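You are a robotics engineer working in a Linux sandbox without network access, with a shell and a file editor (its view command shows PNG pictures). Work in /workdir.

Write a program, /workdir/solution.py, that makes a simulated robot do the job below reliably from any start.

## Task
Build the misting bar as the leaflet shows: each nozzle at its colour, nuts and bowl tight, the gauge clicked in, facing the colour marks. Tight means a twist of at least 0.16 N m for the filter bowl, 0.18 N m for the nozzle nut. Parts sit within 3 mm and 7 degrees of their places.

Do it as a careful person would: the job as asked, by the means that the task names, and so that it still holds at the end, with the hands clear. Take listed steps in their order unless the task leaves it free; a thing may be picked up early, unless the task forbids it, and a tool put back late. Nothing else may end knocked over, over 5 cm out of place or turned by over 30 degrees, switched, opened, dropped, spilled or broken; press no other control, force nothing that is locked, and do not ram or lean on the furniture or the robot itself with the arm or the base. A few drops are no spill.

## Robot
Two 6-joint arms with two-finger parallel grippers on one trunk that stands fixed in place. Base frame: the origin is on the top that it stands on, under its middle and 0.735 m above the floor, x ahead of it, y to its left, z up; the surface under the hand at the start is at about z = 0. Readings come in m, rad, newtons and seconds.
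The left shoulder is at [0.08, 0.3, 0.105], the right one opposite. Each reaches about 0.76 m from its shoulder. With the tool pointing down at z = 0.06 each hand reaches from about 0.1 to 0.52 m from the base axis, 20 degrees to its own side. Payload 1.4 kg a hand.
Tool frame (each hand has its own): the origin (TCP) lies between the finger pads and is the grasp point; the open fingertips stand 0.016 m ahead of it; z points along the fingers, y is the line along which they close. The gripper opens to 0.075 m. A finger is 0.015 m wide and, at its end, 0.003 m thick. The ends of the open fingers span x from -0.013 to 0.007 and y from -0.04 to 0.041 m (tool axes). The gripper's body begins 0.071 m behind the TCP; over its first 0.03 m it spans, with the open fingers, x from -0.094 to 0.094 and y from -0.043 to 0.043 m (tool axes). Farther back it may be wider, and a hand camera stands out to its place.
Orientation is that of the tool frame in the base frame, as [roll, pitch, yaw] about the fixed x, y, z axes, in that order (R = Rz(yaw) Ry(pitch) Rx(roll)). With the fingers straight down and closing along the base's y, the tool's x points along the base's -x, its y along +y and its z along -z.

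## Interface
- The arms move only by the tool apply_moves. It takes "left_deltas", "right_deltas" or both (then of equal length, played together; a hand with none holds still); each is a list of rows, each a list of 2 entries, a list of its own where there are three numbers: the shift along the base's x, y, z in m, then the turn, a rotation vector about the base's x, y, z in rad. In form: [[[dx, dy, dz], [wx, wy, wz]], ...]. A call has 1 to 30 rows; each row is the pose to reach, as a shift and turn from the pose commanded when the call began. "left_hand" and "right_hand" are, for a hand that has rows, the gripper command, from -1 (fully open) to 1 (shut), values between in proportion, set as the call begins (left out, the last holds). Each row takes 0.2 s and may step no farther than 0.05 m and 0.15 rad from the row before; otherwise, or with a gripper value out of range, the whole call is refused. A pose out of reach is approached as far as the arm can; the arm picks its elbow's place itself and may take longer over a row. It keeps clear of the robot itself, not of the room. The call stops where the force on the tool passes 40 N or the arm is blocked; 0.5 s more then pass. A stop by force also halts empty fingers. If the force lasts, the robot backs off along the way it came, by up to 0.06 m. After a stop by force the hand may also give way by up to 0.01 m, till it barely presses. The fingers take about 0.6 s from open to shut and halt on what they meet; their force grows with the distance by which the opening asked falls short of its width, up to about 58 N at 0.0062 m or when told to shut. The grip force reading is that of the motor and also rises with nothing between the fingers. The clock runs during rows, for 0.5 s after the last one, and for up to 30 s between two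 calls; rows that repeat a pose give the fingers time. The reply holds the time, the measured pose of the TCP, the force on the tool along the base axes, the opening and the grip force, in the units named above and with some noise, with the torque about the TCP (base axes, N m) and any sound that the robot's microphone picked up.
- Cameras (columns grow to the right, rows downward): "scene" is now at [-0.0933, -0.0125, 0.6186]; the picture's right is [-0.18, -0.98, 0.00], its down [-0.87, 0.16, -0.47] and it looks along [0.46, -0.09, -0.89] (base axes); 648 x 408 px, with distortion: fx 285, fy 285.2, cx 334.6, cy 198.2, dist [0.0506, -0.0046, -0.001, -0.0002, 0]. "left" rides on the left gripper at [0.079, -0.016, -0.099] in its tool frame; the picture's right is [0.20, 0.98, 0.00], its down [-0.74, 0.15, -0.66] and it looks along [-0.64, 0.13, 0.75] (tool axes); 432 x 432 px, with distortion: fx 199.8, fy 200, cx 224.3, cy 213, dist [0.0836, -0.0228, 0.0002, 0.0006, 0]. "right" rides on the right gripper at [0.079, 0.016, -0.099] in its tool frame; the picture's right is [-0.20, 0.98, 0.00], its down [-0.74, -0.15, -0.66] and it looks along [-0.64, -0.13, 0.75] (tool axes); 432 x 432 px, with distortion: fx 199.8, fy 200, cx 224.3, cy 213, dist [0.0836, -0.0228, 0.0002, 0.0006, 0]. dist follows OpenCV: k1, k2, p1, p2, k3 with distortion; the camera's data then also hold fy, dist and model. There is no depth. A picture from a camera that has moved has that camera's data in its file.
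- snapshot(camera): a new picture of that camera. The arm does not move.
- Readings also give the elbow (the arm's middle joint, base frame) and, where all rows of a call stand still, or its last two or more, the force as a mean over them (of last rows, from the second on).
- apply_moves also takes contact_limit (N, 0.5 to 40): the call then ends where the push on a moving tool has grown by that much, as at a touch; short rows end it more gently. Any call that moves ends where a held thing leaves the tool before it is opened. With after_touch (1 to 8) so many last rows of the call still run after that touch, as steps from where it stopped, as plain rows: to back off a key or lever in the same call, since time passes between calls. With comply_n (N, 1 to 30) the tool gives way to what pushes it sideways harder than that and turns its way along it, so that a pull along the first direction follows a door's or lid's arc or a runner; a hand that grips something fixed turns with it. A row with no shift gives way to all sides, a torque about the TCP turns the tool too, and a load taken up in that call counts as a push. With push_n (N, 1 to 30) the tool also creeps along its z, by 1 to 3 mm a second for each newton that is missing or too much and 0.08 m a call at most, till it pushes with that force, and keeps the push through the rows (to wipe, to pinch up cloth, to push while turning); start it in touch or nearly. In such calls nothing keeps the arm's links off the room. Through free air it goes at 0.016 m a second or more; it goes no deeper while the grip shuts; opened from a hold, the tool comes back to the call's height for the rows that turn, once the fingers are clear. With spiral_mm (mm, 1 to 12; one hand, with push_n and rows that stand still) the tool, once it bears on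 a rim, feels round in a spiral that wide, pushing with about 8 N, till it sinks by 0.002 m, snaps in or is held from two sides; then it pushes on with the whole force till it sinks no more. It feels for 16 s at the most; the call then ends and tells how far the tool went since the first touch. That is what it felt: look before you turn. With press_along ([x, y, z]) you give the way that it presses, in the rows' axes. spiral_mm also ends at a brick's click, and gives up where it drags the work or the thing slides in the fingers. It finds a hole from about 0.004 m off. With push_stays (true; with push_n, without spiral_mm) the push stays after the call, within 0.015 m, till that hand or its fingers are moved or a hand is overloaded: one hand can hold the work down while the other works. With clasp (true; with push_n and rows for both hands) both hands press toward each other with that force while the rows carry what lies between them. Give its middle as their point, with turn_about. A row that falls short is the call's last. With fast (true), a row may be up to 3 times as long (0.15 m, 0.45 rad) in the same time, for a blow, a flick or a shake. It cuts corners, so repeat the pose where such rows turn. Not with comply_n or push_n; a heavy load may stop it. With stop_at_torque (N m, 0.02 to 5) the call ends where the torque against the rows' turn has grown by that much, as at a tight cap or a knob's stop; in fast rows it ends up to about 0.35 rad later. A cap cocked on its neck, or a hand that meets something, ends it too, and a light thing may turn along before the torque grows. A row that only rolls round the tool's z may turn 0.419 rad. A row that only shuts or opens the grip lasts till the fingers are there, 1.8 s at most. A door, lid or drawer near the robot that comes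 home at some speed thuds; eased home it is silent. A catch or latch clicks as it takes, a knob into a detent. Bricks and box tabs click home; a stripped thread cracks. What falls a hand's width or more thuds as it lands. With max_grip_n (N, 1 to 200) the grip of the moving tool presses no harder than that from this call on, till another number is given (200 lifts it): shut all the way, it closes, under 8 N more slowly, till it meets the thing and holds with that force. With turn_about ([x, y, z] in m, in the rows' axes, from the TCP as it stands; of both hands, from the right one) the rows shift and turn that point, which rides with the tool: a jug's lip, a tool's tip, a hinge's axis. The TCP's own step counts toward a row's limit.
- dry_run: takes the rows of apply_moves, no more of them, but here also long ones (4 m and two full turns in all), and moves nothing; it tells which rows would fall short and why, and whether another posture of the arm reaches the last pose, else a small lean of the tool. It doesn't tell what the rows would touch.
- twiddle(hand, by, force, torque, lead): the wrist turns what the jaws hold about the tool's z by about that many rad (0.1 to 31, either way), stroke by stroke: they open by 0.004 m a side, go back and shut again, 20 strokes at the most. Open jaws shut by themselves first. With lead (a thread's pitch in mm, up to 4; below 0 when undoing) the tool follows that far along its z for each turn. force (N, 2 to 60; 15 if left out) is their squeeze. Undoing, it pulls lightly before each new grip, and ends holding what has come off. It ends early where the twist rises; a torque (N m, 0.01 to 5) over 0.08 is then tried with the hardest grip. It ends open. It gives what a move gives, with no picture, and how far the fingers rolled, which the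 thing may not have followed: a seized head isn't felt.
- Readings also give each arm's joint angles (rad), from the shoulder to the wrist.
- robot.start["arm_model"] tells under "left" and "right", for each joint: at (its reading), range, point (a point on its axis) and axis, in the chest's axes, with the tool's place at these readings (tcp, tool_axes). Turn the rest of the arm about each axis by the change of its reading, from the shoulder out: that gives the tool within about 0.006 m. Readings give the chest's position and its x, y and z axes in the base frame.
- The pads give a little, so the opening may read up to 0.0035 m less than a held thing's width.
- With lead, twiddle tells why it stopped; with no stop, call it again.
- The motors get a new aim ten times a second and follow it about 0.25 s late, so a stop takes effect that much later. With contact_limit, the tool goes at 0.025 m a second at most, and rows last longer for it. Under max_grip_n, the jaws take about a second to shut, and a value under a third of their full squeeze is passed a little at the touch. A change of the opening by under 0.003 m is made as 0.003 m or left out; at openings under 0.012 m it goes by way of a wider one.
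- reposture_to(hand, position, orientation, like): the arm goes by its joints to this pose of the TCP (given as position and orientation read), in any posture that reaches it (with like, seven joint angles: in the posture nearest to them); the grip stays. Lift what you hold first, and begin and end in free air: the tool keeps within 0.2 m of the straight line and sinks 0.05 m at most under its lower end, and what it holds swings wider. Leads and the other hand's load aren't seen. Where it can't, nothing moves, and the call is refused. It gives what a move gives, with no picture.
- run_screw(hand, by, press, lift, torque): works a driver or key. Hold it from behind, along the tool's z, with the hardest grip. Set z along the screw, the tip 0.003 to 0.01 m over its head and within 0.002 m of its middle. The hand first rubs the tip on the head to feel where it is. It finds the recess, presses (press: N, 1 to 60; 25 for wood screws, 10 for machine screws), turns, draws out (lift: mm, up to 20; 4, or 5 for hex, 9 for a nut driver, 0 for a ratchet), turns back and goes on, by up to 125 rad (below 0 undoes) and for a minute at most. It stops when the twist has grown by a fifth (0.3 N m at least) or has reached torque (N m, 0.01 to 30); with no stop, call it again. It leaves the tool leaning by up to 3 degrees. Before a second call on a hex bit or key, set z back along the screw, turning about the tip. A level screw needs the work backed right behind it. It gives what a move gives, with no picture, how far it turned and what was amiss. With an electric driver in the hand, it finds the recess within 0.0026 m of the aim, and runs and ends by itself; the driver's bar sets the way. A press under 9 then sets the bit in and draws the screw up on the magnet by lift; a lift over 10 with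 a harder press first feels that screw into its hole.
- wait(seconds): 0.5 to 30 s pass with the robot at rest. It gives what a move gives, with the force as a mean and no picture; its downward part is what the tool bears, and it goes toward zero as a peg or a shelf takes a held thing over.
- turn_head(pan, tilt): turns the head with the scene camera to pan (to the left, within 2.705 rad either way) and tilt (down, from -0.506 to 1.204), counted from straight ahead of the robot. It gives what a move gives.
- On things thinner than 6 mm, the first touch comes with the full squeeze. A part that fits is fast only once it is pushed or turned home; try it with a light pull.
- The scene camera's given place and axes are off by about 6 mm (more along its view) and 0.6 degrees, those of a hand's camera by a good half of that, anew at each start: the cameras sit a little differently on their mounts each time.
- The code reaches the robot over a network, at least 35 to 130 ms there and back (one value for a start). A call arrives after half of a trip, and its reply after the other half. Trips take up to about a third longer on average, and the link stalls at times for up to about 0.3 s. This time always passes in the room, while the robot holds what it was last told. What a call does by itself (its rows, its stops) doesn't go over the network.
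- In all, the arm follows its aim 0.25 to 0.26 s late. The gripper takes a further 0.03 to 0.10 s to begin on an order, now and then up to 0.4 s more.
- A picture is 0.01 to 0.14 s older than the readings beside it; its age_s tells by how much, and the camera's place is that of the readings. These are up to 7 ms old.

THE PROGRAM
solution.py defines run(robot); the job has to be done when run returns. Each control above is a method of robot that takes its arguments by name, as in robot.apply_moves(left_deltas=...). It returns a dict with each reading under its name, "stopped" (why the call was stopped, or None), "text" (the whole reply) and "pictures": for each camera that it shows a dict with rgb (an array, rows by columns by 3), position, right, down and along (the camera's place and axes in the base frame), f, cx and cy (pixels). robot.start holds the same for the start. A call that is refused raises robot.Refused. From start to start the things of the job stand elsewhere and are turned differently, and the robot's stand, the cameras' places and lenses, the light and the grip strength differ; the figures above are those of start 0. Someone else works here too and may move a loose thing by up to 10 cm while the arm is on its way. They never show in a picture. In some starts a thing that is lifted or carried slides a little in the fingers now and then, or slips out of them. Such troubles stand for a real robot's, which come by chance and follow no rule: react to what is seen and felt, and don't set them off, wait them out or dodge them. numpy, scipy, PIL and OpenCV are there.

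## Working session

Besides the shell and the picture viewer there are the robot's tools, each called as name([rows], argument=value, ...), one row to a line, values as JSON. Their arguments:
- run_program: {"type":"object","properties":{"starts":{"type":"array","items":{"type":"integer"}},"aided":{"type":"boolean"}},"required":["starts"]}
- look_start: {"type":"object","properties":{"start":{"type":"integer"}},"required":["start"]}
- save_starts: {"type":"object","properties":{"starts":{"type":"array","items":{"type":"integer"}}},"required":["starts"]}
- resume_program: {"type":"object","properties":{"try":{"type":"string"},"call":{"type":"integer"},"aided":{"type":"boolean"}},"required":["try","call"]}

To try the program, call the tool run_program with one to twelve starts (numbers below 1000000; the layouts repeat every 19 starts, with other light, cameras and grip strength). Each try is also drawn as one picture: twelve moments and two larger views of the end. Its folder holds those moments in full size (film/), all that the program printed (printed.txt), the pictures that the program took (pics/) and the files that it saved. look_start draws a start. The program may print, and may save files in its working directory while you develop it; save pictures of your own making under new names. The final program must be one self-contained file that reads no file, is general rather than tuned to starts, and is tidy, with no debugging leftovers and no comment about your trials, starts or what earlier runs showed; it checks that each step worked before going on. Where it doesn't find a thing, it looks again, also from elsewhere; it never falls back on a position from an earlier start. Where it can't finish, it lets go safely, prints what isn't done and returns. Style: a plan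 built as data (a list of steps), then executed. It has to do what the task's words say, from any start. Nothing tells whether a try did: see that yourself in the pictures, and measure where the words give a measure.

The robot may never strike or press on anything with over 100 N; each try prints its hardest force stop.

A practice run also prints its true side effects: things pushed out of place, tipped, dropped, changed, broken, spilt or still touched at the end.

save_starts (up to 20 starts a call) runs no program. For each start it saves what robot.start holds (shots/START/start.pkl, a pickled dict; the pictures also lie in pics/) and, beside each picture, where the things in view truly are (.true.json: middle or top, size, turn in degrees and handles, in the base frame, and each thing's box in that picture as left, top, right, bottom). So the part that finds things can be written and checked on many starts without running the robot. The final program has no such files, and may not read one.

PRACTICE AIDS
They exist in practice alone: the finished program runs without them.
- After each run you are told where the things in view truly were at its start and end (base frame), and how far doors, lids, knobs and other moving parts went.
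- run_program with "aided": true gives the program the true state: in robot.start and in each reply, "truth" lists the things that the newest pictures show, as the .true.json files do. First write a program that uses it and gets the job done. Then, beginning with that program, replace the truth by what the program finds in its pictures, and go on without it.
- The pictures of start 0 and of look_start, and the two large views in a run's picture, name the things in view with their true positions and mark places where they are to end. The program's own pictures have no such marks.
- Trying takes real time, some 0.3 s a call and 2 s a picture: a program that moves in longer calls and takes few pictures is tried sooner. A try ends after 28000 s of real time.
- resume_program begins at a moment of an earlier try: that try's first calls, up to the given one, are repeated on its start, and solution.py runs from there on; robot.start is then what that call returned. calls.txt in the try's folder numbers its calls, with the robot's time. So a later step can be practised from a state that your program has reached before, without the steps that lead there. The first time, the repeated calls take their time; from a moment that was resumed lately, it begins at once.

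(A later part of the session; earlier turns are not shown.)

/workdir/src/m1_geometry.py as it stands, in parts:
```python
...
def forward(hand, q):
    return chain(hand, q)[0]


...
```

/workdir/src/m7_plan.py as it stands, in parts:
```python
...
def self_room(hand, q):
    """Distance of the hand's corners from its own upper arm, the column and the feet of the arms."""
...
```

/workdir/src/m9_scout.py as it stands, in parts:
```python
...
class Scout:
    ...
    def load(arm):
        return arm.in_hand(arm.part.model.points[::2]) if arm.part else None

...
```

View /workdir/pics/v.png

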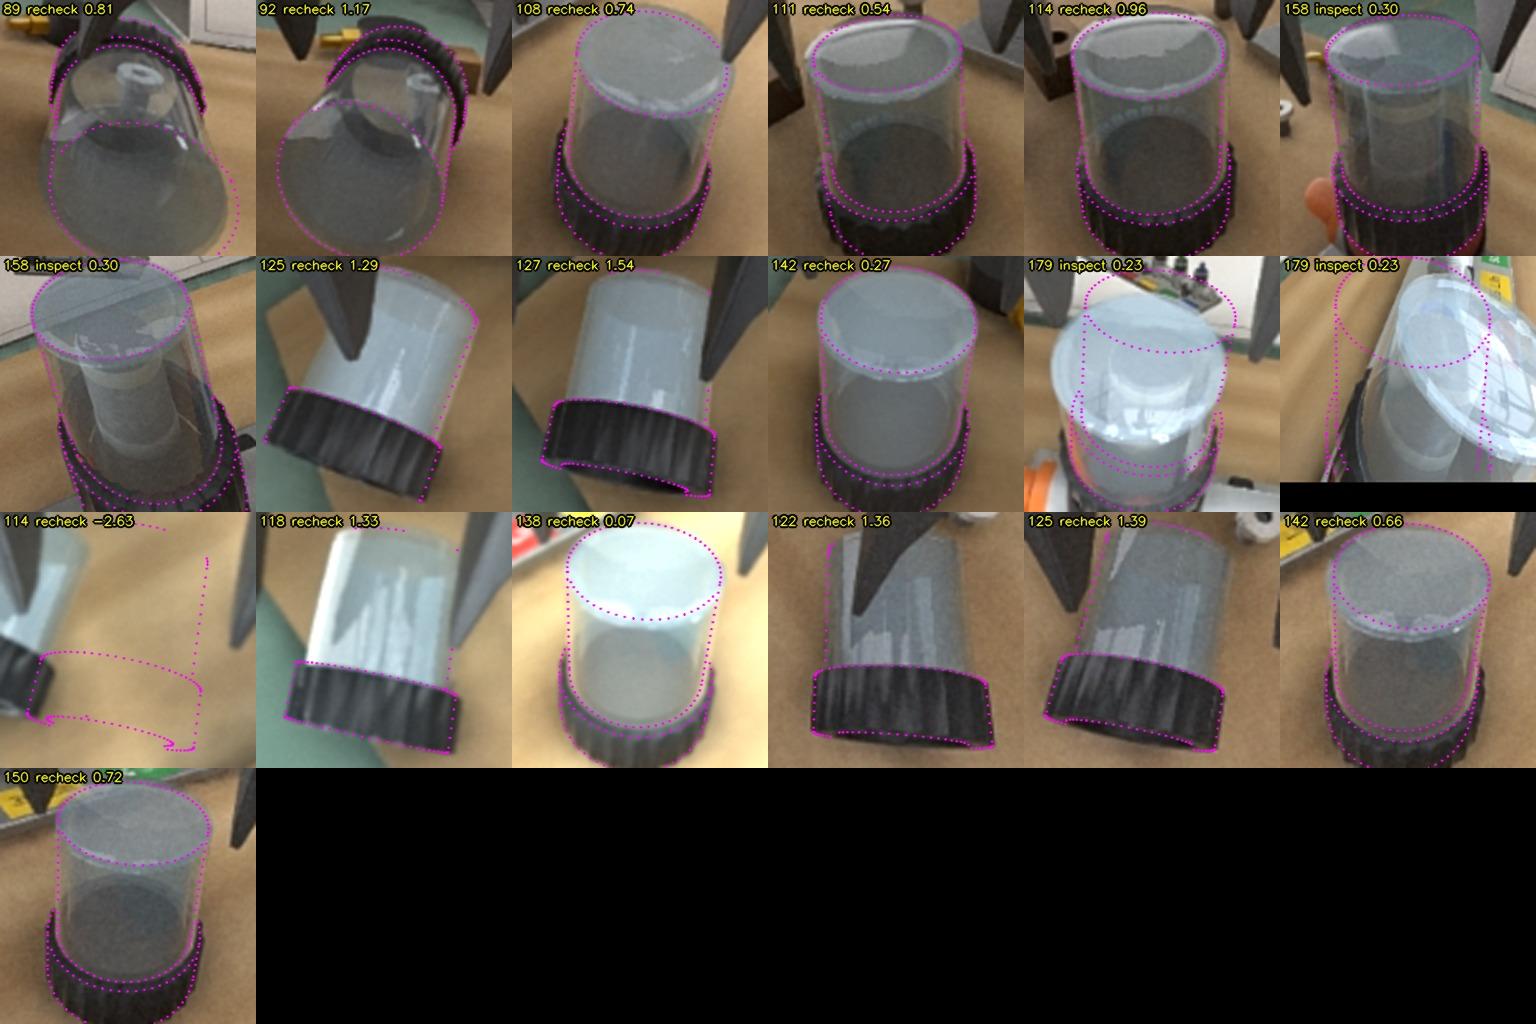

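```bash
cd /workdir; sed -n 1,143p src/m3_models.py | cut -c1-200; python3 - <<'E'
import json,glob
seen={}
for f in glob.glob('/workdir/shots/*/pics/*scene.true.json'):
    d=json.load(open(f)); L=d if isinstance(d,list) else d.get('things',d)
    for t in L:
        if isinstance(t,dict) and t.get('tilt')==0: seen.setdefault(t['name'],t)
for n,t in seen.items(): print(n,t.get('size'),t['centre'][2])
E
```

```text
from m2_vision import *  # dev

# ---------------------------------------------------------------- the kit and the robot as solids (mm)

MARKS = ("red", "yellow", "green", "blue")
PORT_Y = (0, -56, -112, -168)
PORT_TOP, GAUGE_Y, GAUGE_TOP, FILTER_Y = 79, 60.1, 74.5, 128.1
NOZZLE_RACK = [(-130.3, -387 + 50 * i, 21.6, 6.7) for i in range(4)]  # x, y, z and width of each hole's mouth
STRAINER_RACK = [(-130.3, 213.3 + 50 * i, 29.7, 12.3) for i in range(4)]
GAUGE_BLOCK = [(89.3, 258, 26.2, 9.3)]
TABLE_X, TABLE_Y = (-445, 355), (-655, 525)


def bar_model(marks=MARKS):
    """The bar. Its origin is on the table under the nozzle port next to the gauge; the marks lie toward -x."""
    pieces = box((-50.6, 39.2), (-201.7, 178), (9, 19.4), "plate")
    pieces += lathe([(-201.3, -184, 29.5, 29.5, "pipe"), (-184, 158.1, 25.1, 25.1, "pipe"),
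                     (158.1, 164.2, 23.8, 23.8, "orange"), (164.2, 186, 17.5, 13.3, "orange")], (0, 0, 43), Y)
    for y, colour in zip(PORT_Y, marks):
        pieces += box((-47.3, -23.4), (y - 21, y + 21), (19.4, 19.5), colour)
        pieces += lathe([(29.2, 60.8, 30.3, 30, "pipe"), (60.8, PORT_TOP, 18.9, 18.9, "pipe"),
                         (PORT_TOP, PORT_TOP + 0.05, 12.1, 12.1, "bore")], (0, y, 0))
    pieces += lathe([(45, 59.3, 21.9, 21.9, "pipe"), (59.3, GAUGE_TOP, 17.7, 17.7, "blue"),
                     (GAUGE_TOP, GAUGE_TOP + 0.05, 8.4, 8.4, "pit")], (0, GAUGE_Y, 0))
    pieces += lathe([(21.3, 65.7, 44.1, 49, "black"), (65.7, 67, 44.7, 46.2, "seal"),
                     (67, PORT_TOP, 34.6, 34.6, "black"), (PORT_TOP, PORT_TOP + 0.05, 24.5, 24.5, "pit")],
                    (0, FILTER_Y, 0))
    for y in (88, -28, -140):
        pieces += box((-16.5, 16.5), (y - 4.4, y + 4.4), (19.4, 48), "black")
    return Model(pieces)


def board_model():
    """The work board with its racks and the gauge's block, in the frame of a bar that lies in its middle."""
    pieces = box((-185.3, 142.6), (-441.2, 417.2), (0, 9), "wood")
    for holes in (NOZZLE_RACK, STRAINER_RACK, GAUGE_BLOCK):
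        (x, first, top, _), last = holes[0], holes[-1][1]
        pieces += box((x - 12, x + 12), (first - 16, last + 16), (9, top), "rack")
        for _, y, _, bore in holes:
            pieces += lathe([(top, top + 0.05, bore, bore, "hole")], (x, y, 0))
    return Model(pieces)


def surroundings_model():
    """The leaflet on its stand and the end of the table where other things are kept, in the board's frame."""
    outline = ((160, 0), (160, 14), (250, 272), (362, 272), (362, 0))
    return Model(hull([(x, y, z) for y in (-227, 203) for x, z in outline], "unknown")
                 + box((-200, 130), (TABLE_Y[0], -480), (0, 60), "unknown"))


def backdrop_model():
    """The walls at two edges of the table and the floor beyond the other two, in the board's frame."""
    (near, far), (right, left), wide = TABLE_X, TABLE_Y, (-2000, 2000)
    return Model(box((far, 2000), wide, (-9, 900), "unknown") + box(wide, (left, 2000), (-9, 900), "unknown")
                 + box((-2000, near), wide, (-9, 1), "unknown") + box(wide, (-2000, right), (-9, 1), "unknown"))


def stand_model():
    """The robot's column and the feet of its arms."""
    pieces = lathe([(0, 30, 125, 125, "unknown"), (30, 500, 70, 70, "unknown")], (-15, 0, 0))
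    for y in (-300, 300):
        pieces += box((18, 102), (y - 106, y + 106), (0, 12), "unknown")
        pieces += lathe([(0, 75, 84, 84, "unknown")], (60, y, 0))
    return Model(pieces)


FINGER_SECTIONS = [[(x, y, 16) for x in (-4.4, 6.4) for y in (0, 2.6)],
                   [(x, y, -10.7) for x in (-31, 6.7) for y in (0.3, 7.2)],
                   [(x, y, -36) for x in (-56, 6.8) for y in (3, 17.5)],
                   [(x, y, -68) for x in (-88, 10) for y in (3, 32)]]


def hand_model(width):
    """The gripper at this opening. Only the ends of the fingers are true enough to be fitted to pictures."""
    pieces = box((-96, 6), (-62, 62), (-150, -64), "unknown")
    for side in (-1, 1):
        for near, far, material in zip(FINGER_SECTIONS, FINGER_SECTIONS[1:], ("finger", "finger", "unknown")):
            pieces += hull([(x, side * (width / MM / 2 + y), z) for x, y, z in near + far], material)
    return Model(pieces)


def limb_model(hand, q, with_hand):
    """An arm as rough rods."""
    tool, links = chain(hand, q)
    ends = links + [tool([-0.044, 0, -0.09])]
    rods = [(a, b, 105) for a, b in zip(ends, ends[1:])][:4 if with_hand else 2]
    if with_hand:
        rods += [(tool([-0.04, 0, -0.11]), tool([-0.03, 0, -0.03]), 170),
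                 (tool([-0.02, 0, -0.04]), tool([-0.005, 0, 0.0]), 120),
                 (tool([0, 0, -0.12]), tool([0.085, 0, -0.1]), 65)]
    return Model([piece for a, b, d in rods
                  for piece in lathe([(-25, norm(b - a) / MM + 25, d, d, "unknown")], a / MM, unit(b - a))])


@dataclass(eq=False)
class Kind:
    """A kind of part. Its frame stands on the middle of its foot, with z up as it goes on the bar.

    shade: the materials by which it is spotted. rests: the ways it can lie, as tips about y in degrees.
    holds: (width, level, how far the fingertips may pass that level), for fingers that close along its y.
    parkings: (tip, by how much it may lean when let go) for putting it down. squeeze: the grip force for it.
    sockets: the holes on the board that it can stand in. stem: length and width of what goes into them.
    turning: width, level of the fingertips, and the grip forces for running it down its thread and for tightening."""
    name: str
    model: Model
    shade: tuple
    rests: tuple
    holds: tuple
    parkings: tuple
    squeeze: float
    sockets: tuple = ()
    stem: tuple = (0, 0)
    turning: tuple = None
    round: bool = True


def nozzle_kind(colour):
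    shape = [(0, 3.7, 4.8, 4.8), (3.7, 6.7, 17.8, 17.8), (6.7, 25.2, 11.7, 11.7), (25.2, 30.8, 11.7, 7)]
    return Kind(colour + " nozzle", Model(lathe([row + (colour,) for row in shape])), (colour,), (0, 30, 99),
                ((11.7, 18, (7, 4)), (11.7, 21.5, (5,))), ((99, 20),), 20, tuple(NOZZLE_RACK + STRAINER_RACK), (3.7, 4.8))


PALE, DARK = ("white", "mesh"), ("black",)
NOZZLES = {colour: nozzle_kind(colour) for colour in MARKS}
STRAINER = Kind("strainer", Model(lathe([(0, 3, 5.5, 10.3, "gauze"), (3, 16.2, 10.3, 10.3, "gauze"),
                                         (16.2, 20.9, 18, 18, "white"), (20.9, 20.95, 6.6, 6.6, "bore")])),
                PALE, (0, 39, 76, 180), ((17.8, 18.6, (5.5, 3.5, 1.8)),), ((76, 20),), 15,
                tuple(STRAINER_RACK), (16.2, 10.3))
NUT = Kind("nut", Model(lathe([(0.45, 0.5, 20, 20, "pit"), (0.5, 17.2, 29, 29, "black"),
                               (17.2, 20.3, 29, 26.6, "black"), (20.3, 20.35, 12.8, 12.8, "pit")])),
           DARK, (0, 28, 90, 180), ((28.5, 11, (7, 4)),), ((0, 25), (90, 10)), 20, turning=(28.5, 5, 28, 40))
SCREEN = Kind("screen", Model(lathe([(0, 0.5, 22.4, 22.4, "mesh"), (0.5, 5, 22.9, 22.9, "band"),
                                     (5, 24.2, 22.4, 22.4, "mesh"), (24.2, 28.8, 22.9, 22.9, "band"),
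                                     (28.8, 48, 22.4, 22.4, "mesh"), (48, 52.5, 22.9, 22.9, "band"),
                                     (52.5, 53, 22.4, 22.4, "mesh")])),
              PALE, (0, 90), ((22.6, 42, (12, 6)),), ((0, 10), (90, 20)), 15)
BOWL = Kind("bowl", Model(lathe([(-0.05, 0, 36.8, 36.8, "pit"), (0, 16, 48.5, 48.5, "black"),
                                 (16, 57, 42.5, 42.5, "glass")])),
            DARK, (0, 93, 180), ((48.5, 9, (6,)), (42, 34, (12,))), ((0, 20), (93, 20)), 20, turning=(42, 32, 22, 30))
GAUGE = Kind("gauge", Model(lathe([(0, 12, 7.7, 7.7, "brass"), (12, 24, 13.6, 13.6, "brass")])
                            + lathe([(-10.35, -10.3, 38, 38, "white"), (-10.3, 10.3, 42, 42, "black")], (0, 0, 44), X)),
             DARK, (0, -90, 90), ((42, 44, (10, 6)),), ((-90, 20),), 30, tuple(GAUGE_BLOCK + STRAINER_RACK), (12, 7.7),
             round=False)
filter screen [0.023, 0.023, 0.053] 0.036
thimble strainer [0.018, 0.018, 0.021] 0.02
yellow mist nozzle [0.018, 0.018, 0.031] 0.025
nozzle nut [0.029, 0.028, 0.021] 0.02
misting bar [0.388, 0.09, 0.07] 0.044
red mist nozzle [0.018, 0.018, 0.031] 0.033
green mist nozzle [0.018, 0.018, 0.031] 0.033
blue mist nozzle [0.018, 0.018, 0.031] 0.033
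misting bar work board [0.86, 0.33, 0.029] 0.015
misting bar leaflet [0.42, 0.193, 0.265] 0.133
filter bowl [0.049, 0.049, 0.06] 0.039
pressure gauge [0.042, 0.02, 0.065] 0.047
```

```bash
cd /workdir; sed -n 150,375p src/m2_vision.py | cut -c1-200
```

```text
    pose: Pose
    footprint: tuple = None
    shadowed: bool = False


# ---------------------------------------------------------------- pictures

def shaded(material, normal):
    return COLOURS[material] * (0.72 + 0.28 * normal[..., 2:])


def muted(colour):
    """Colour with its brightness played down, since shade changes that most."""
    return colour - 0.55 * colour.mean(-1, keepdims=True)


def edge_match(low, high, want_low, want_high):
    """Step from low to high along the expected step, and how much it resembles that step (0 to 0.8)."""
    light = np.clip((low + high).sum(-1, keepdims=True) / (want_low + want_high).sum(-1, keepdims=True), 0.55, 1.15)
    step, want = muted(high - low), light * muted(want_high - want_low)
    grey = want.mean(-1, keepdims=True)
    leeway = 0.6 * norm(want - grey, axis=-1, keepdims=True)
    want = want + np.clip(step.mean(-1, keepdims=True) - grey, -leeway, leeway)
    size = norm(want, axis=-1)
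    rise = (step * want).sum(-1) / size
    off = muted(high + low - light * (want_low + want_high)) / 2
    alike = np.exp(-(off**2).sum(-1) / (2 * (18 + 0.3 * size) ** 2))
    return rise, np.clip(rise / size, 0, 0.8) * np.clip(rise / (norm(step, axis=-1) + 3), 0, 1) ** 2 * alike


def tint(colour):
    grey = colour.mean(-1, keepdims=True)
    return (colour - grey) / (grey + 15)


def tint_match(low, high, want_low, want_high):
    """Like edge_match, but a step also counts where just its tints are as expected, whichever side is the brighter."""
    step, want = high - low, tint(want_high) - tint(want_low)
    rise = norm(muted(step), axis=-1)
    agree = (((tint(high) - tint(low)) * want).sum(-1) + 0.004) / (0.3 * (want**2).sum(-1) + 0.004)
    score = 0.8 * rise / (rise + 25) * np.clip(agree, 0, 1) * (np.minimum(want_low.mean(-1), want_high.mean(-1)) > 50)
    return rise, np.maximum(score, edge_match(low, high, want_low, want_high)[1])


@dataclass
class Outline:
    """Visible edge samples of a body: its own coordinates, picture normals and the colours on both sides."""
    points: np.ndarray
    normals: np.ndarray
    low: np.ndarray
    high: np.ndarray
    piece: np.ndarray


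class View:
    """One picture, white balanced, with its camera's pose and the robot's parts that show in it."""

    def __init__(self, picture, gains=1.0):
        self.image = picture["rgb"].astype(np.float32) * np.float32(gains)
        self.focal = np.array([picture["f"], picture.get("fy", picture["f"])])
        self.centre = np.array([picture["cx"], picture["cy"]])
        self.distortion = np.array(picture.get("dist", np.zeros(5)), float)
        axes = np.array([picture["right"], picture["down"], picture["along"]]).T
        self.pose = Pose(picture["position"], Rotation.from_matrix(axes).as_matrix())
        self.robot = []
        self.arm = self.links = self.number = None

    def carry(self, pose):
        """Moves the camera, and the hand that it rides on."""
        self.robot[0].pose = pose @ self.pose.inv @ self.robot[0].pose
        self.pose = pose

    def _bend(self, n):
        k1, k2, p1, p2 = self.distortion[:4]
        x, y = n[..., 0], n[..., 1]
        r = np.minimum(x * x + y * y, 3.0)
        g = 1 + k1 * r + k2 * r * r
        return np.stack([x * g + 2 * p1 * x * y + p2 * (r + 2 * x * x),
                         y * g + p1 * (r + 2 * y * y) + 2 * p2 * x * y], -1)

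    def pixel(self, points):
        local = (points - self.pose.p) @ self.pose.R
        return self._bend(local[..., :2] / np.maximum(local[..., 2:], 1e-4)) * self.focal + self.centre

    def ray(self, uv):
        seen = (np.asarray(uv, float) - self.centre) / self.focal
        n = seen.copy()
        for _ in range(4):
            n += seen - self._bend(n)
        return unit(np.concatenate([n, np.ones_like(n[..., :1])], -1) @ self.pose.R.T)

    def at_height(self, uv, z):
        ray = self.ray(uv)
        return self.pose.p + ray * ((z - self.pose.p[2]) / np.minimum(ray[..., 2:], -1e-3))

    def inside(self, uv, margin):
        return (uv > margin).all(-1) & (uv < np.array(self.image.shape[1::-1]) - 1 - margin).all(-1)

    def sample(self, uv):
        uv = uv.astype(np.float32)
        return cv2.remap(self.image, uv[..., 0], uv[..., 1], cv2.INTER_LINEAR, borderMode=cv2.BORDER_REPLICATE)

    def cast(self, bodies, rays):
        """Distance, body, piece, material and normal of what each ray meets; the table lies under all."""
        depth = np.where(rays[:, 2] < -0.05, self.pose.p[2] / np.maximum(-rays[:, 2], 0.05), 9.0)
        material = np.where(depth < 1.2, MATERIAL["table"], MATERIAL["unknown"])
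        who, piece, normal = np.full(len(rays), -1), np.full(len(rays), -1), np.tile(Z, (len(rays), 1))
        for j, body in enumerate(bodies):
            v, R = body.pose.p - self.pose.p, body.pose.R
            if v @ v > body.model.radius**2 and not (rays @ v > np.sqrt(v @ v - body.model.radius**2)).any():
                continue
            t, k, n = body.model.cast(-v @ R, rays @ R)
            hit = t < depth
            depth[hit], who[hit], piece[hit], normal[hit] = t[hit], j, k[hit], n[hit] @ R.T
            material[hit] = body.model.material[k[hit]]
        return depth, who, piece, material, normal

    def outline(self, body, world, gap=3.0):
        piece, points, tangents = body.model.edges(body.pose.inv(self.pose.p), gap / self.focal[0])
        keep = self.inside(self.pixel(body.pose(points)), 5)
        piece, points, tangents = piece[keep], points[keep], tangents[keep]
        place = body.pose(points)
        uv = self.pixel(place)
        normals = unit(self.pixel(place + 1e-4 * tangents @ body.pose.R.T) - uv) @ [[0, 1], [-1, 0]]
        bodies = [body] + [b for b in world + self.robot if b is not body]
        rays = self.ray(np.concatenate([uv + e * normals for e in (-0.15, 0.15, -1.2, 1.2)]))
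        depth, who, hit, material, N = (x.reshape(4, len(uv), *x.shape[1:]) for x in self.cast(bodies, rays))
        far = norm(place - self.pose.p, axis=1)
        slack = 0.004 + 0.01 * far
        own = ((who[:2] == 0) & (hit[:2] == piece) & (abs(depth[:2] - far) < slack)).any(0)
        sharp = (material[0] != material[1]) | ((N[0] * N[1]).sum(1) < 0.5)
        low, high = shaded(material[2], N[2]), shaded(material[3], N[3])
        foreign = ((material == MATERIAL["unknown"]) | (material == MATERIAL["finger"]) & (who != 0)).any(0)
        telling = (norm(low - high, axis=1) > 22) & ~foreign & (material[:2] == material[2:]).all(0)
        if body.shadowed:
            telling |= (who[0] != who[1]) & (who[:2] == who[2:]).all(0) & (np.maximum(low.mean(1), high.mean(1)) > 70)
        keep = own & sharp & telling & (depth[:2].min(0) > far - slack)
        return Outline(points[keep], normals[keep], low[keep], high[keep], piece[keep])

    def seek(self, body, outline, reach):
        """Where the picture shows each edge sample within reach pixels, and how surely."""
        if not len(outline.points):
            return np.zeros((0, 2)), np.zeros(0)
        uv, n = self.pixel(body.pose(outline.points)), outline.normals
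        steps = np.arange(-reach - 2, reach + 2.01, 0.5)
        line, across = uv[:, None] + steps[:, None] * n[:, None], n[:, None] @ [[0, 1], [-1, 0]]
        profile = (self.sample(line) + self.sample(line + across) + self.sample(line - across)) / 3
        match = tint_match if body.shadowed else edge_match
        rise, score = match(profile[:, :-4], profile[:, 4:], outline.low[:, None], outline.high[:, None])
        steps = steps[2:-2]
        peak = np.zeros(rise.shape, bool)
        peak[:, 2:-2] = (rise[:, 2:-2] >= rise[:, 1:-3]) & (rise[:, 2:-2] >= rise[:, 3:-1])
        score = score * peak * np.exp(-0.7 * (steps / reach) ** 2)
        row, i = np.arange(len(uv)), np.clip(score.argmax(1), 2, len(steps) - 3)
        before, top, after = rise[row, i - 2], rise[row, i], rise[row, i + 2]
        at = steps[i] + np.clip(0.5 * (after - before) / np.maximum(2 * top - before - after, 1e-3), -0.5, 0.5)
        return uv + at[:, None] * n, np.clip(score[row, i] / 0.3, 0, 1) * np.clip(top / 15, 0, 1)

    def best_shift(self, body, world, reach):
        """The shift in pixels that lays the body's outline best on the picture, and the outline's middle."""
        o = self.outline(body, world)
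        if len(o.points) < 10:
            return np.zeros(2), self.centre
        contrast = norm(muted(o.high - o.low), axis=1) * (0.3 + 0.7 * (np.arange(len(o.points)) * 0.618 % 1))
        i = np.argsort(-contrast)[:300]
        uv, n = self.pixel(body.pose(o.points[i])), o.normals[i]
        steps = np.arange(-reach, reach + 1, 2)
        shifts = np.stack(np.meshgrid(steps, steps), -1).reshape(-1, 1, 2)
        score = edge_match(self.sample(shifts + uv - 2 * n), self.sample(shifts + uv + 2 * n), o.low[i], o.high[i])[1]
        score = score.mean(1) * np.exp(-0.1 * (shifts[:, 0] ** 2).sum(1) / reach**2)
        return shifts[score.argmax(), 0], uv.mean(0)


# ---------------------------------------------------------------- fitting models to pictures

@dataclass
class Fit:
    """Share of the outline that the pictures bear out, its sample count and the pose's information matrix."""
    quality: float
    count: int
    information: np.ndarray


def stiffness(sigmas, R=np.eye(3)):
    """Information matrix of a pose with these standard deviations of shift and turn along the axes R."""
    T = np.kron(np.eye(2), R)
    return T @ np.diag(np.array(sigmas, float) ** -2) @ T.T


def fit_body(body, views, world, prior, reaches=(4, 3, 2, 2), anchor=None, gap=2.0):
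    """Moves the body until its outline lies on the edges in the views; prior ties it to the anchor pose."""
    anchor = anchor or body.pose
    for reach in reaches:
        outlines = [view.outline(body, world, gap) for view in views]
        found = [view.seek(body, o, reach) for view, o in zip(views, outlines)]
        sure = np.concatenate([w for _, w in found])
        for step in range(4):
            miss, J = [], []
            for view, o, (seen, _) in zip(views, outlines, found):
                place = body.pose(o.points)
                uv = view.pixel(place)
                slope = np.stack([((view.pixel(place + 1e-5 * e) - uv) * o.normals).sum(1) for e in (X, Y, Z)], 1)
                miss.append(((seen - uv) * o.normals).sum(1))
                J.append(np.c_[slope, np.cross(place - body.pose.p, slope)] / 1e-5)
            miss, J = np.concatenate(miss), np.concatenate(J)
            scale = max(reach / (3 + step), 0.5)
            weight = sure / (1 + (miss / scale) ** 2) ** 2 / (2 * scale) ** 2
            information = J.T @ (J * weight[:, None])
            pull = J.T @ (weight * miss) + prior @ anchor.minus(body.pose)
            body.pose = body.pose.nudged(np.linalg.solve(information + prior, pull))
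    return Fit((sure * (abs(miss) < 1)).sum() / max(len(miss), 1), len(miss), information)


def fit_camera(view, body, world, search=0, sigmas=(0.008,) * 3 + (0.05,) * 3):
    """Moves the view's camera until the body's outline lies on the picture."""
    if search:
        shift, middle = view.best_shift(body, world, search)
        view.carry(view.pose.turned(turn_onto(view.ray(middle + shift), view.ray(middle)), view.pose.p))
    lever = np.eye(6)
    lever[:3, 3:] = np.cross(np.eye(3), view.pose.p - body.pose.p).T
    copy = Body(body.model, body.pose)
    fit = fit_body(copy, [view], [b for b in world if b is not body], lever.T @ stiffness(sigmas) @ lever,
                   (12, 8, 6, 4, 3, 2) if search else (4, 3, 2), gap=3.0)
    view.carry(body.pose @ copy.pose.inv @ view.pose)
    back = np.linalg.inv(lever)
    return Fit(fit.quality, fit.count, back.T @ fit.information @ back)
```

```bash
cd /workdir; for s in 10 20; do echo "#### $s"; awk '/=====.*nozzle/{f=1} f' runs/016_start$s/log.txt | grep -E "=====|!!!|leg|tap|GONE|pick at|gripped|recheck|put down" | cut -c1-190 | head -34; done
```

```text
#### 10
[344 688s c62] ===== red nozzle on its strainer
[344 688s c64] --- leg right tilt -55 style 2 (0, 0) total 4.0 [-1.21 -0.42  2.63  0.59  0.89 -1.06] (array([249.6, 105.1,  26. ]), True)
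[346 695s c64] recheck 1.61 red nozzle [ 209.6 -463.1   17.3] tip 99 | err [ 1.6 -1.1  0.3] tilt 99 yaw -96.0 true [ 208. -462.   17.]
[358 712s c65] pick at [12.7 -8.4 -0. ] [ 0.4 -1.6 -0.3]
[359 714s c65] gripped 0.0158 0.0117
[361 717s c65] !!! the fingers missed the red nozzle
[361 717s c65] ===== red nozzle on its strainer
[361 717s c66] --- leg right tilt -60 style 2 (0, 0) total 5.6 [-1.11 -0.4   2.6   0.58  1.   -0.95] (array([249.6, 105.1,  26. ]), True)
[363 720s c66] recheck 1.70 red nozzle [ 211.5 -466.5   16.8] tip 99 | err [ 2.5 -0.5 -0.2] tilt 99 yaw -127.0 true [ 209. -466.   17.]
[363 720s c66] !!! the red nozzle has moved
[363 720s c67] ===== red nozzle on its strainer
[363 720s c69] --- leg right tilt -70 style 2 (0, 0) total 7.6 [-0.9  -0.43  2.6   0.49  1.4  -0.31] (array([246. ,  15.2,  18.8]), False)
[365 725s c69] recheck 1.73 red nozzle [ 210.2 -467.    17.4] tip 99 | err [ 1.2 -1.   0.4] tilt 99 yaw -127.0 true [ 209. -466.   17.]
[371 736s c70] pick at [ 3.6 -2.7  0.4] [ 0.4  1.4 -1.4]
[372 737s c70] gripped 0.0169 0.0117
[374 740s c70] !!! the fingers missed the red nozzle
[374 740s c70] ===== red nozzle on its strainer
[374 740s c72] --- leg right tilt -70 style 2 (0, 0) total 8.9 [-0.91 -0.43  2.6   0.5   1.39 -0.33] (array([246. ,  15.2,  18.8]), False)
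[376 744s c72] recheck 1.69 red nozzle [ 210.9 -467.4   17. ] tip 99 | err [ 0.9 -1.4  1. ] tilt 99 yaw -125.0 true [ 210. -466.   16.]
[382 755s c73] pick at [ 4.2 -2.5  0.1] [ 0.5  1.3 -2.2]
[383 757s c73] gripped 0.0169 0.0117
[385 760s c73] !!! the fingers missed the red nozzle
[385 760s c73] ===== red nozzle on its strainer
[385 760s c75] --- leg right tilt -70 style 2 (0, 0) total 10.4 [-0.91 -0.42  2.59  0.5   1.39 -0.33] (array([246. ,  15.2,  18.8]), False)
[387 763s c75] recheck 1.68 red nozzle [ 208.8 -470.1   17.1] tip 100 | err [ 0.8 -1.1  1.1] tilt 99 yaw -132.0 true [ 208. -469.   16.]
[394 776s c75] pick at [ 4.8 -5.  -0. ] [ 0.6  0.4 -3.2]
[395 777s c75] gripped 0.0167 0.0117
[397 780s c75] !!! the fingers missed the red nozzle
[397 780s c75] ===== red nozzle on its strainer
[397 780s c78] --- leg right tilt -70 style 2 (0, 0) total 12.0 [-0.89 -0.42  2.59  0.49  1.46 -0.21] (array([246. ,  15.2,  18.8]), False)
[399 784s c78] recheck 1.72 red nozzle [ 205.8 -473.    16.9] tip 99 | err [ 0.8 -2.  -0.1] tilt 99 yaw -156.0 true [ 205. -471.   17.]
[406 796s c78] pick at [ 4.3 -4.5  0.1] [ 0.4  1.9 -1.4]
[407 797s c78] gripped 0.0166 0.0117
[409 800s c78] !!! the fingers missed the red nozzle
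#### 20
[450 880s c67] ===== red nozzle on its strainer
[450 880s c71] --- leg right tilt 100 style 2 (0, 0) total 6.2 [-0.38  0.15  2.06  0.93  1.53 -0.32] (array([240.3,  -3.5,  18.8]), False)
[452 888s c71] recheck 1.76 red nozzle [ 286.9 -403.4   16.3] tip 100 | err [ 0.9 -0.4  0.3] tilt 99 yaw -123.0 true [ 286. -403.   16.]
[457 898s c71] pick at [-2.7  0.5  0.2] [ 0.9 -0.7  1.6]
[458 899s c71] gripped 0.0109 0.0117
[466 918s c72] put down 3.0 tip 99
[468 921s c73] --- leg right tilt 65 style 2 (0, 0) total 4.0 [ 1.46  0.62  1.64  1.18  2.08 -1.07] (array([255.6, 147.7,  26. ]), True)
[470 924s c74] recheck 1.82 red nozzle [212.1  10.9  17.2] tip 97 | err [0.1 0.9 0.2] tilt 99 yaw 29.0 true [212.  10.  17.]
[476 936s c74] pick at [-1.3  0.9  4.2] [-0.5 -0.8 -0.4]
[476 936s c74] gripped 0.0238 0.0117
[478 939s c74] !!! the fingers missed the red nozzle
[478 939s c74] ===== red nozzle on its strainer
[478 939s c75] --- leg left tilt -50 style 2 (0, 0) total 3.7 [ 1.34 -0.14  2.51  0.1   2.1   0.65] (array([255.6, 147.7,  26. ]), True)
[481 951s c76] recheck 1.81 red nozzle [216.    7.2  18.1] tip 99 | err [ 4.  -2.8  1.1] tilt 99 yaw 29.0 true [212.  10.  17.]
[494 967s c76] pick at [ 2.9 -8.2  0.6] [-2.2 -2.3  0.7]
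[495 968s c76] gripped 0.0167 0.0117
[497 971s c76] !!! the fingers missed the red nozzle
[497 971s c76] ===== red nozzle on its strainer
[497 971s c77] --- leg left tilt -65 style 3 (0, 0) total 3.4 [ 1.22 -0.02  2.28  0.39  1.88  0.62] (array([255.6, 147.7,  26. ]), True)
[499 974s c78] recheck 1.82 red nozzle [216.3  10.1  17.6] tip 100 | err [ 3.3 -1.9  0.6] tilt 99 yaw -101.0 true [213.  12.  17.]
[504 985s c78] pick at [ 0.3 -1.2  4.2] [-0.9 -2.1 -2.1]
[504 985s c78] gripped 0.0247 0.0117
[506 988s c78] !!! the fingers missed the red nozzle
[506 988s c78] ===== red nozzle on its strainer
[506 988s c79] --- leg right tilt -65 style 2 (0, 0) total 4.6 [1.25 0.42 1.72 1.18 2.11 1.85] (array([255.6, 147.7,  26. ]), True)
[509 999s c80] recheck 1.74 red nozzle [214.6  10.6  18.2] tip 99 | err [ 1.6 -1.4  1.2] tilt 99 yaw -101.0 true [213.  12.  17.]
[515 1010s c80] pick at [-3.3 -1.   1.9] [-1.8 -3.3  0.8]
[516 1012s c80] gripped 0.0109 0.0117
[547 1048s c81]   tap 0 sunk -16.3 [ 2.   2.3 16.3] bearing -2.9
[563 1060s c82]   tap 1 sunk -15.9 [ 2.2  2.2 15.9] bearing -2.9
[579 1072s c82]   tap 2 sunk -16.6 [ 1.9  2.3 16.6] bearing -2.9
[613 1113s c83]   tap 3 sunk -16.9 [ 3.1  1.6 16.9] bearing -3.0
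[647 1148s c85]   tap 4 sunk -13.3 [-9.6  1.8 13.3] bearing -3.0
[681 1173s c86]   tap 5 sunk -12.1 [-10.1   1.7  12.1] bearing -3.0
```

```bash
cd /workdir; grep -E "^\[(34[4-9]|35[0-9]|36[5-9]|37[0-2]) " runs/016_start10/log.txt | grep -v "recheck\|leg"| cut -c1-230 | head -30; echo; grep -E "^\[(47[0-6]|48[1-9]|49[0-5]|51[6-9]|52[0-9]) " runs/016_start20/log.txt | grep -v "recheck\|leg"| cut -c1-230 | head -40; python3 - <<'E'
import pickle,numpy as np
np.set_printoptions(precision=3,suppress=True,linewidth=200)
for run,lo,hi in ((10,365,372),(20,470,476)):
    R=pickle.load(open(f'/workdir/runs/016_start{run}/rec.pkl','rb'))
    for c,h,aim,q,F,M,w in R:
        if lo<=c<=hi: print(c,h[0],q,'aim-q',aim-q,F)
    print()
E
```

```text
[344 688s c61]    sight 0.69 536 [-0.4 -0.2 -1.1] [-0.09 -0.01  0.17]
[344 688s c61]    sight 0.57 574 [-0.6  0.3 -0.7] [-0.16  0.04  0.14]
[344 688s c62] inspect 1.04 [-0.1  0.6 -0.3] strainer [ 375.7 -275.3   73. ] tip 1 | err [ 1.7 -0.3 -1. ] tilt 0 yaw 131.0 true [ 374. -275.   74.]
[344 688s c62] ===== red nozzle on its strainer
[346 695s c64] cal right 0.76 253 [7.7] 15 3 
[348 698s c65] last 0.58 red nozzle [ 210.3 -463.1   17.5] tip 97 | err [ 2.3 -1.1  0.5] tilt 99 yaw -96.0 true [ 208. -462.   17.]
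[350 704s c65]    trim [-1.8  0.9] [3, 4] [-5.   2.7] [3, 4] [-5.7  3.5]
[358 712s c65] pick at [12.7 -8.4 -0. ] [ 0.4 -1.6 -0.3]
[359 714s c65] gripped 0.0158 0.0117
[365 725s c69] cal right 0.86 166 [2.8] 17 5 
[367 727s c70] last 0.68 red nozzle [ 211.3 -468.    17.3] tip 99 | err [ 2.3 -2.   0.3] tilt 99 yaw -127.0 true [ 209. -466.   17.]
[369 734s c70]    trim [ 0.6 -1.9] [3, 5] [-1.4  0.7] [3, 5] [-2.   0.5]
[371 736s c70] pick at [ 3.6 -2.7  0.4] [ 0.4  1.4 -1.4]
[372 737s c70] gripped 0.0169 0.0117

[470 924s c74] cal right 0.82 202 [6.] 16 7 
[472 926s c74] last 0.90 red nozzle [211.9  11.5  17.5] tip 97 | err [-0.1  1.5  0.5] tilt 99 yaw 29.0 true [212.  10.  17.]
[474 933s c74]    trim [2.6 2.1] [3, 4] [1.4 0.3] [4, 5] [1.8 0.2]
[476 936s c74] pick at [-1.3  0.9  4.2] [-0.5 -0.8 -0.4]
[476 936s c74] gripped 0.0238 0.0117
[481 951s c76] cal left 0.58 388 [6.1] 19 2 
[483 953s c76] last 0.67 red nozzle [215.5   6.9  19.5] tip 97 | err [ 3.5 -3.1  2.5] tilt 99 yaw 29.0 true [212.  10.  17.]
[484 956s c76]    trim [ 1.4 -1.7] [3, 4] [0.7 0.3] [0.7 0.3]
[494 967s c76] pick at [ 2.9 -8.2  0.6] [-2.2 -2.3  0.7]
[495 968s c76] gripped 0.0167 0.0117
[516 1012s c80] gripped 0.0109 0.0117
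[518 1013s c80] held 0.78 [ 0.6 -0.5 -1.8] [ 0.2 -0.8 -0.2] red nozzle [209.8   5.7  46.5] tip 99 | err [-0.2 -0.3  2.5] tilt 99 yaw 29.0 true [210.   6.  44.]
[522 1024s c81] held 0.80 [0.1 0.1 0.1] [-0.1  0.3 -0.1] red nozzle [245.5 161.7  59.8] tip 16 | err [-0.5  1.7  0.8] tilt 14 yaw -16.0 true [246. 160.  59.]
[522 1024s c81]    sight 0.77 296 [-1.7  0.9  1.5] [0.24 0.16 0.02]
[522 1024s c81]   over [-2.6  3.9 -0. ] turn 0.8 lean 15 tool 47
[523 1025s c81]   <apply_moves>  right hand out of reach, approached as far as the arm can: row 3 (row 3: the arm would meet the other arm; short by 0.004 m and 0.0 rad)
[525 1026s c81] held 0.81 [ 0.1 -0.   0. ] [0.  0.2 0.1] red nozzle [243.  160.9  52.3] tip 15 | err [-3.   1.9  1.3] tilt 14 yaw -17.0 true [246. 159.  51.]
[525 1026s c81]    sight 0.78 291 [-4.   1.7  1.4] [0.23 0.15 0.18]
[525 1026s c81]   line up [ 2.7 -3.1] 6.3 tip 15.3
[526 1028s c81]   <apply_moves>  right hand out of reach, approached as far as the arm can: row 3 (row 3: the arm would meet the other arm; short by 0.007 m and 0.035 rad)
[527 1028s c81]   <apply_moves>  right hand out of reach, approached as far as the arm can: row 1 (row 1: the arm would meet the other arm; short by 0.01 m and 0.052 rad)
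[528 1032s c81]    trim [ 2.7 -3.1] [3, 4] [1.5 3.4] [3, 4] [1.5 3.3] [3, 4] [-0.7 -1.3]
[529 1032s c81]   <apply_moves>  right hand out of reach, approached as far as the arm can: row 1 (row 1: the arm would meet the other arm; short by 0.009 m and 0.017 rad)
366 r [-0.903 -0.425  2.582  0.523  1.401 -0.316] aim-q [-0.018 -0.005  0.023 -0.016 -0.03  -0.035] [-1.1  1.9  9.8]
368 r [-0.89  -0.415  2.58   0.504  1.415 -0.306] aim-q [-0.01  -0.007  0.002  0.007 -0.011 -0.023] [-3.2  3.8  5.7]
369 r [-0.882 -0.412  2.578  0.503  1.423 -0.3  ] aim-q [-0.008 -0.003  0.002  0.008 -0.008 -0.021] [-4.7  2.1  5.8]
370 r [-0.884 -0.398  2.569  0.504  1.422 -0.298] aim-q [ 0.001  0.008  0.009 -0.     0.001 -0.001] [-5.7  3.7 10.2]
371 r [-0.879 -0.387  2.566  0.503  1.43  -0.291] aim-q [-0.003  0.01   0.012  0.001 -0.006 -0.009] [-6.   4.  11.5]
372 r [-0.879 -0.386  2.562  0.498  1.437 -0.287] aim-q [-0.    -0.001  0.004  0.004 -0.008 -0.004] [-4.9  2.3  7.6]

471 r [ 1.459  0.586  1.638  1.19   2.054 -1.087] aim-q [-0.008  0.024  0.022 -0.025 -0.004 -0.023] [-0.8  1.1  2.8]
473 r [ 1.464  0.585  1.628  1.191  2.06  -1.08 ] aim-q [ 0.001  0.004  0.008 -0.011  0.011 -0.   ] [ 1.2 -2.7  0. ]
474 r [ 1.463  0.585  1.627  1.192  2.056 -1.077] aim-q [ 0.001  0.     0.001 -0.001  0.013 -0.012] [-0.5 -3.3 -0.8]
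475 r [ 1.465  0.598  1.629  1.191  2.056 -1.077] aim-q [-0.001  0.023 -0.001  0.001 -0.001  0.   ] [ 0.5 -4.2  0.9]
476 r [ 1.464  0.608  1.623  1.196  2.061 -1.077] aim-q [-0.001  0.033  0.004 -0.004 -0.005 -0.001] [-0.3 -4.2  3.4]
```

```bash
cd /workdir; python3 - <<'E'
import pickle,numpy as np,sys
sys.path.insert(0,'src')
from m7_plan import *
np.set_printoptions(precision=3,suppress=True,linewidth=200)
print(LIMITS)
for run,lo,hi in ((10,345,359),(20,480,495)):
    R=pickle.load(open(f'/workdir/runs/016_start{run}/rec.pkl','rb'))
    for c,h,aim,q,F,M,w in R:
        if lo<=c<=hi: print(c,h[0],q,'aim-q',aim-q,F,M,(self_room(h,q[None])*1e3).round(0),(forward(h,q).p*1e3).round(0),(forward(h,q).axis).round(2))
    print()
E
grep -n "35[0-8]\b" runs/016_start10/calls.txt | head -3 | cut -c1-400
```

```text
[[-2.5    2.5  ]
 [-1.536  2.059]
 [ 0.45   3.054]
 [-1.536  1.536]
 [ 0.3    2.84 ]
 [-2.059  2.059]]
345 r [-1.187 -0.538  2.588  0.652  0.918 -1.02 ] aim-q [-0.035 -0.017 -0.001  0.02  -0.047 -0.026] [1.4 0.1 1.4] [-0.01  0.14 -0.02] [18.] [ 203. -465.   55.] [ 0.69 -0.09 -0.72]
347 r [-1.201 -0.415  2.64   0.549  0.878 -1.029] aim-q [-0.023  0.007  0.009  0.016 -0.026 -0.042] [-1.   0.5  6.2] [ 0.    0.14 -0.05] [18.] [ 206. -463.   26.] [ 0.7  -0.03 -0.72]
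349 r [-1.183 -0.41   2.641  0.521  0.883 -1.001] aim-q [-0.015 -0.004 -0.001  0.034  0.009 -0.024] [-0.1 -0.1  4.2] [0.05 0.04 0.02] [19.] [ 210. -464.   26.] [ 0.7  -0.03 -0.71]
350 r [-1.169 -0.411  2.639  0.512  0.901 -0.977] aim-q [-0.014  0.001  0.001  0.038  0.004 -0.024] [-0.6  2.3  5.7] [-0.04  0.04  0.  ] [19.] [ 211. -465.   26.] [ 0.69 -0.04 -0.72]
351 r [-1.166 -0.402  2.639  0.495  0.898 -0.964] aim-q [-0.003  0.012  0.001  0.017  0.004 -0.014] [-4.6  2.5  8.9] [-0.11  0.07  0.02] [20.] [ 213. -467.   26.] [ 0.7  -0.04 -0.72]
352 r [-1.165 -0.396  2.639  0.486  0.895 -0.961] aim-q [-0.005  0.014  0.     0.027  0.007 -0.016] [-5.5  2.9  9.6] [-0.1   0.11 -0.01] [21.] [ 215. -467.   26.] [ 0.7  -0.04 -0.71]
353 r [-1.161 -0.394  2.639  0.477  0.896 -0.955] aim-q [-0.008  0.017  0.     0.036  0.006 -0.022] [-5.4  3.5 10.9] [-0.13  0.07 -0.03] [21.] [ 216. -468.   26.] [ 0.7  -0.04 -0.71]
354 r [-1.162 -0.387  2.636  0.475  0.891 -0.957] aim-q [-0.007  0.017  0.003  0.037  0.011 -0.02 ] [-5.4  3.5 10.1] [-0.12  0.08 -0.06] [22.] [ 217. -469.   26.] [ 0.7  -0.04 -0.71]
355 r [-1.16  -0.385  2.636  0.474  0.891 -0.955] aim-q [-0.009  0.021  0.004  0.039  0.01  -0.022] [-4.7  1.5 10.3] [-0.08  0.08  0.01] [22.] [ 217. -469.   26.] [ 0.7  -0.04 -0.71]
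356 r [-1.162 -0.379  2.633  0.472  0.888 -0.954] aim-q [-0.007  0.02   0.006  0.041  0.014 -0.024] [-5.8  3.7 11.2] [-0.16  0.06 -0.04] [23.] [ 217. -469.   25.] [ 0.7  -0.04 -0.71]
357 r [-1.162 -0.378  2.632  0.473  0.887 -0.956] aim-q [-0.007  0.023  0.008  0.039  0.015 -0.021] [-4.3  3.1 10.9] [-0.17  0.09 -0.03] [23.] [ 218. -470.   26.] [ 0.7  -0.04 -0.71]
358 r [-1.161 -0.371  2.631  0.472  0.887 -0.953] aim-q [-0.008  0.021  0.009  0.041  0.015 -0.024] [-5.9  3.8 12.1] [-0.13  0.11 -0.06] [23.] [ 218. -469.   25.] [ 0.7  -0.03 -0.71]
359 r [-1.156 -0.369  2.628  0.455  0.892 -0.938] aim-q [-0.005 -0.002  0.003  0.017 -0.005 -0.015] [-5.6 -0.4  6.6] [ 0.02 -0.04  0.14] [25.] [ 220. -472.   26.] [ 0.7  -0.04 -0.71]

480 l [ 1.341 -0.239  2.457  0.203  2.1    0.653] aim-q [ 0.009 -0.018  0.017 -0.022  0.018  0.01 ] [ 2.7 -3.7  0.8] [ 0.11  0.04 -0.13] [33.] [191.   7.  65.] [ 0.62 -0.44 -0.65]
482 l [ 1.349 -0.14   2.514  0.069  2.118  0.622] aim-q [ 0.005  0.016  0.015 -0.021  0.015 -0.018] [ 0.1 -0.7  3.4] [ 0.08  0.12 -0.01] [26.] [193.   6.  33.] [ 0.63 -0.42 -0.65]
484 l [ 1.343 -0.139  2.513  0.056  2.115  0.621] aim-q [ 0.005  0.     0.002 -0.003  0.005 -0.001] [-0.5  0.5  0.2] [-0.01 -0.01  0.03] [25.] [195.   3.  35.] [ 0.63 -0.43 -0.65]
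485 l [ 1.342 -0.132  2.515  0.046  2.113  0.62 ] aim-q [ 0.001  0.016 -0.002  0.01   0.001  0.001] [-1.   2.3  3.3] [0.04 0.09 0.01] [24.] [195.   2.  33.] [ 0.63 -0.43 -0.65]
486 l [ 1.342 -0.131  2.514  0.046  2.113  0.62 ] aim-q [ 0.001  0.021 -0.001  0.01   0.001  0.001] [-0.3  3.4  2.6] [0.08 0.03 0.01] [24.] [195.   2.  33.] [ 0.63 -0.43 -0.65]
487 l [ 1.342 -0.128  2.515  0.039  2.114  0.621] aim-q [ 0.001  0.023 -0.002  0.017  0.001  0.   ] [-1.4  4.4  3.4] [ 0.07  0.07 -0.06] [24.] [195.   2.  33.] [ 0.63 -0.43 -0.65]
488 l [ 1.343 -0.124  2.513  0.034  2.115  0.622] aim-q [-0.     0.023 -0.     0.022  0.    -0.   ] [-0.8  3.8  3.9] [ 0.06  0.06 -0.06] [23.] [195.   0.  33.] [ 0.63 -0.43 -0.64]
489 l [ 1.344 -0.121  2.513  0.027  2.115  0.622] aim-q [-0.001  0.023  0.     0.028 -0.001 -0.   ] [-1.1  3.5  3.7] [ 0.08  0.03 -0.04] [22.] [195.  -1.  33.] [ 0.63 -0.43 -0.64]
490 l [ 1.346 -0.117  2.511  0.025  2.119  0.622] aim-q [-0.003  0.023  0.002  0.031 -0.004 -0.001] [-0.4  3.9  2.1] [-0.03  0.03 -0.09] [21.] [196.  -2.  32.] [ 0.63 -0.43 -0.64]
491 l [ 1.344 -0.117  2.511  0.025  2.119  0.621] aim-q [-0.001  0.025  0.002  0.031 -0.004 -0.   ] [-0.5  3.5  4.2] [ 0.03  0.07 -0.04] [21.] [196.  -2.  33.] [ 0.63 -0.43 -0.64]
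492 l [ 1.348 -0.112  2.51   0.021  2.125  0.624] aim-q [-0.005  0.024  0.003  0.035 -0.01  -0.003] [0.1 3.3 4.3] [ 0.05  0.04 -0.01] [20.] [196.  -3.  32.] [ 0.64 -0.43 -0.64]
493 l [ 1.348 -0.11   2.511  0.013  2.126  0.624] aim-q [-0.005  0.025  0.002  0.043 -0.011 -0.003] [0.1 3.2 5.1] [ 0.05  0.08 -0.07] [20.] [196.  -3.  32.] [ 0.64 -0.43 -0.63]
494 l [ 1.346 -0.106  2.51   0.008  2.128  0.622] aim-q [-0.003  0.024  0.003  0.047 -0.014 -0.001] [0.1 3.8 4.6] [ 0.03  0.07 -0.1 ] [20.] [198.  -4.  32.] [ 0.64 -0.43 -0.63]
495 l [ 1.348 -0.107  2.508  0.01   2.133  0.623] aim-q [-0.002  0.001  0.002 -0.001 -0.005 -0.001] [1.  0.1 1.5] [ 0.08  0.02 -0.07] [19.] [198.  -4.  33.] [ 0.65 -0.43 -0.63]

169:169 354.5 s apply_moves
170:170 355.7 s apply_moves
350:350 704.3 s apply_moves
```

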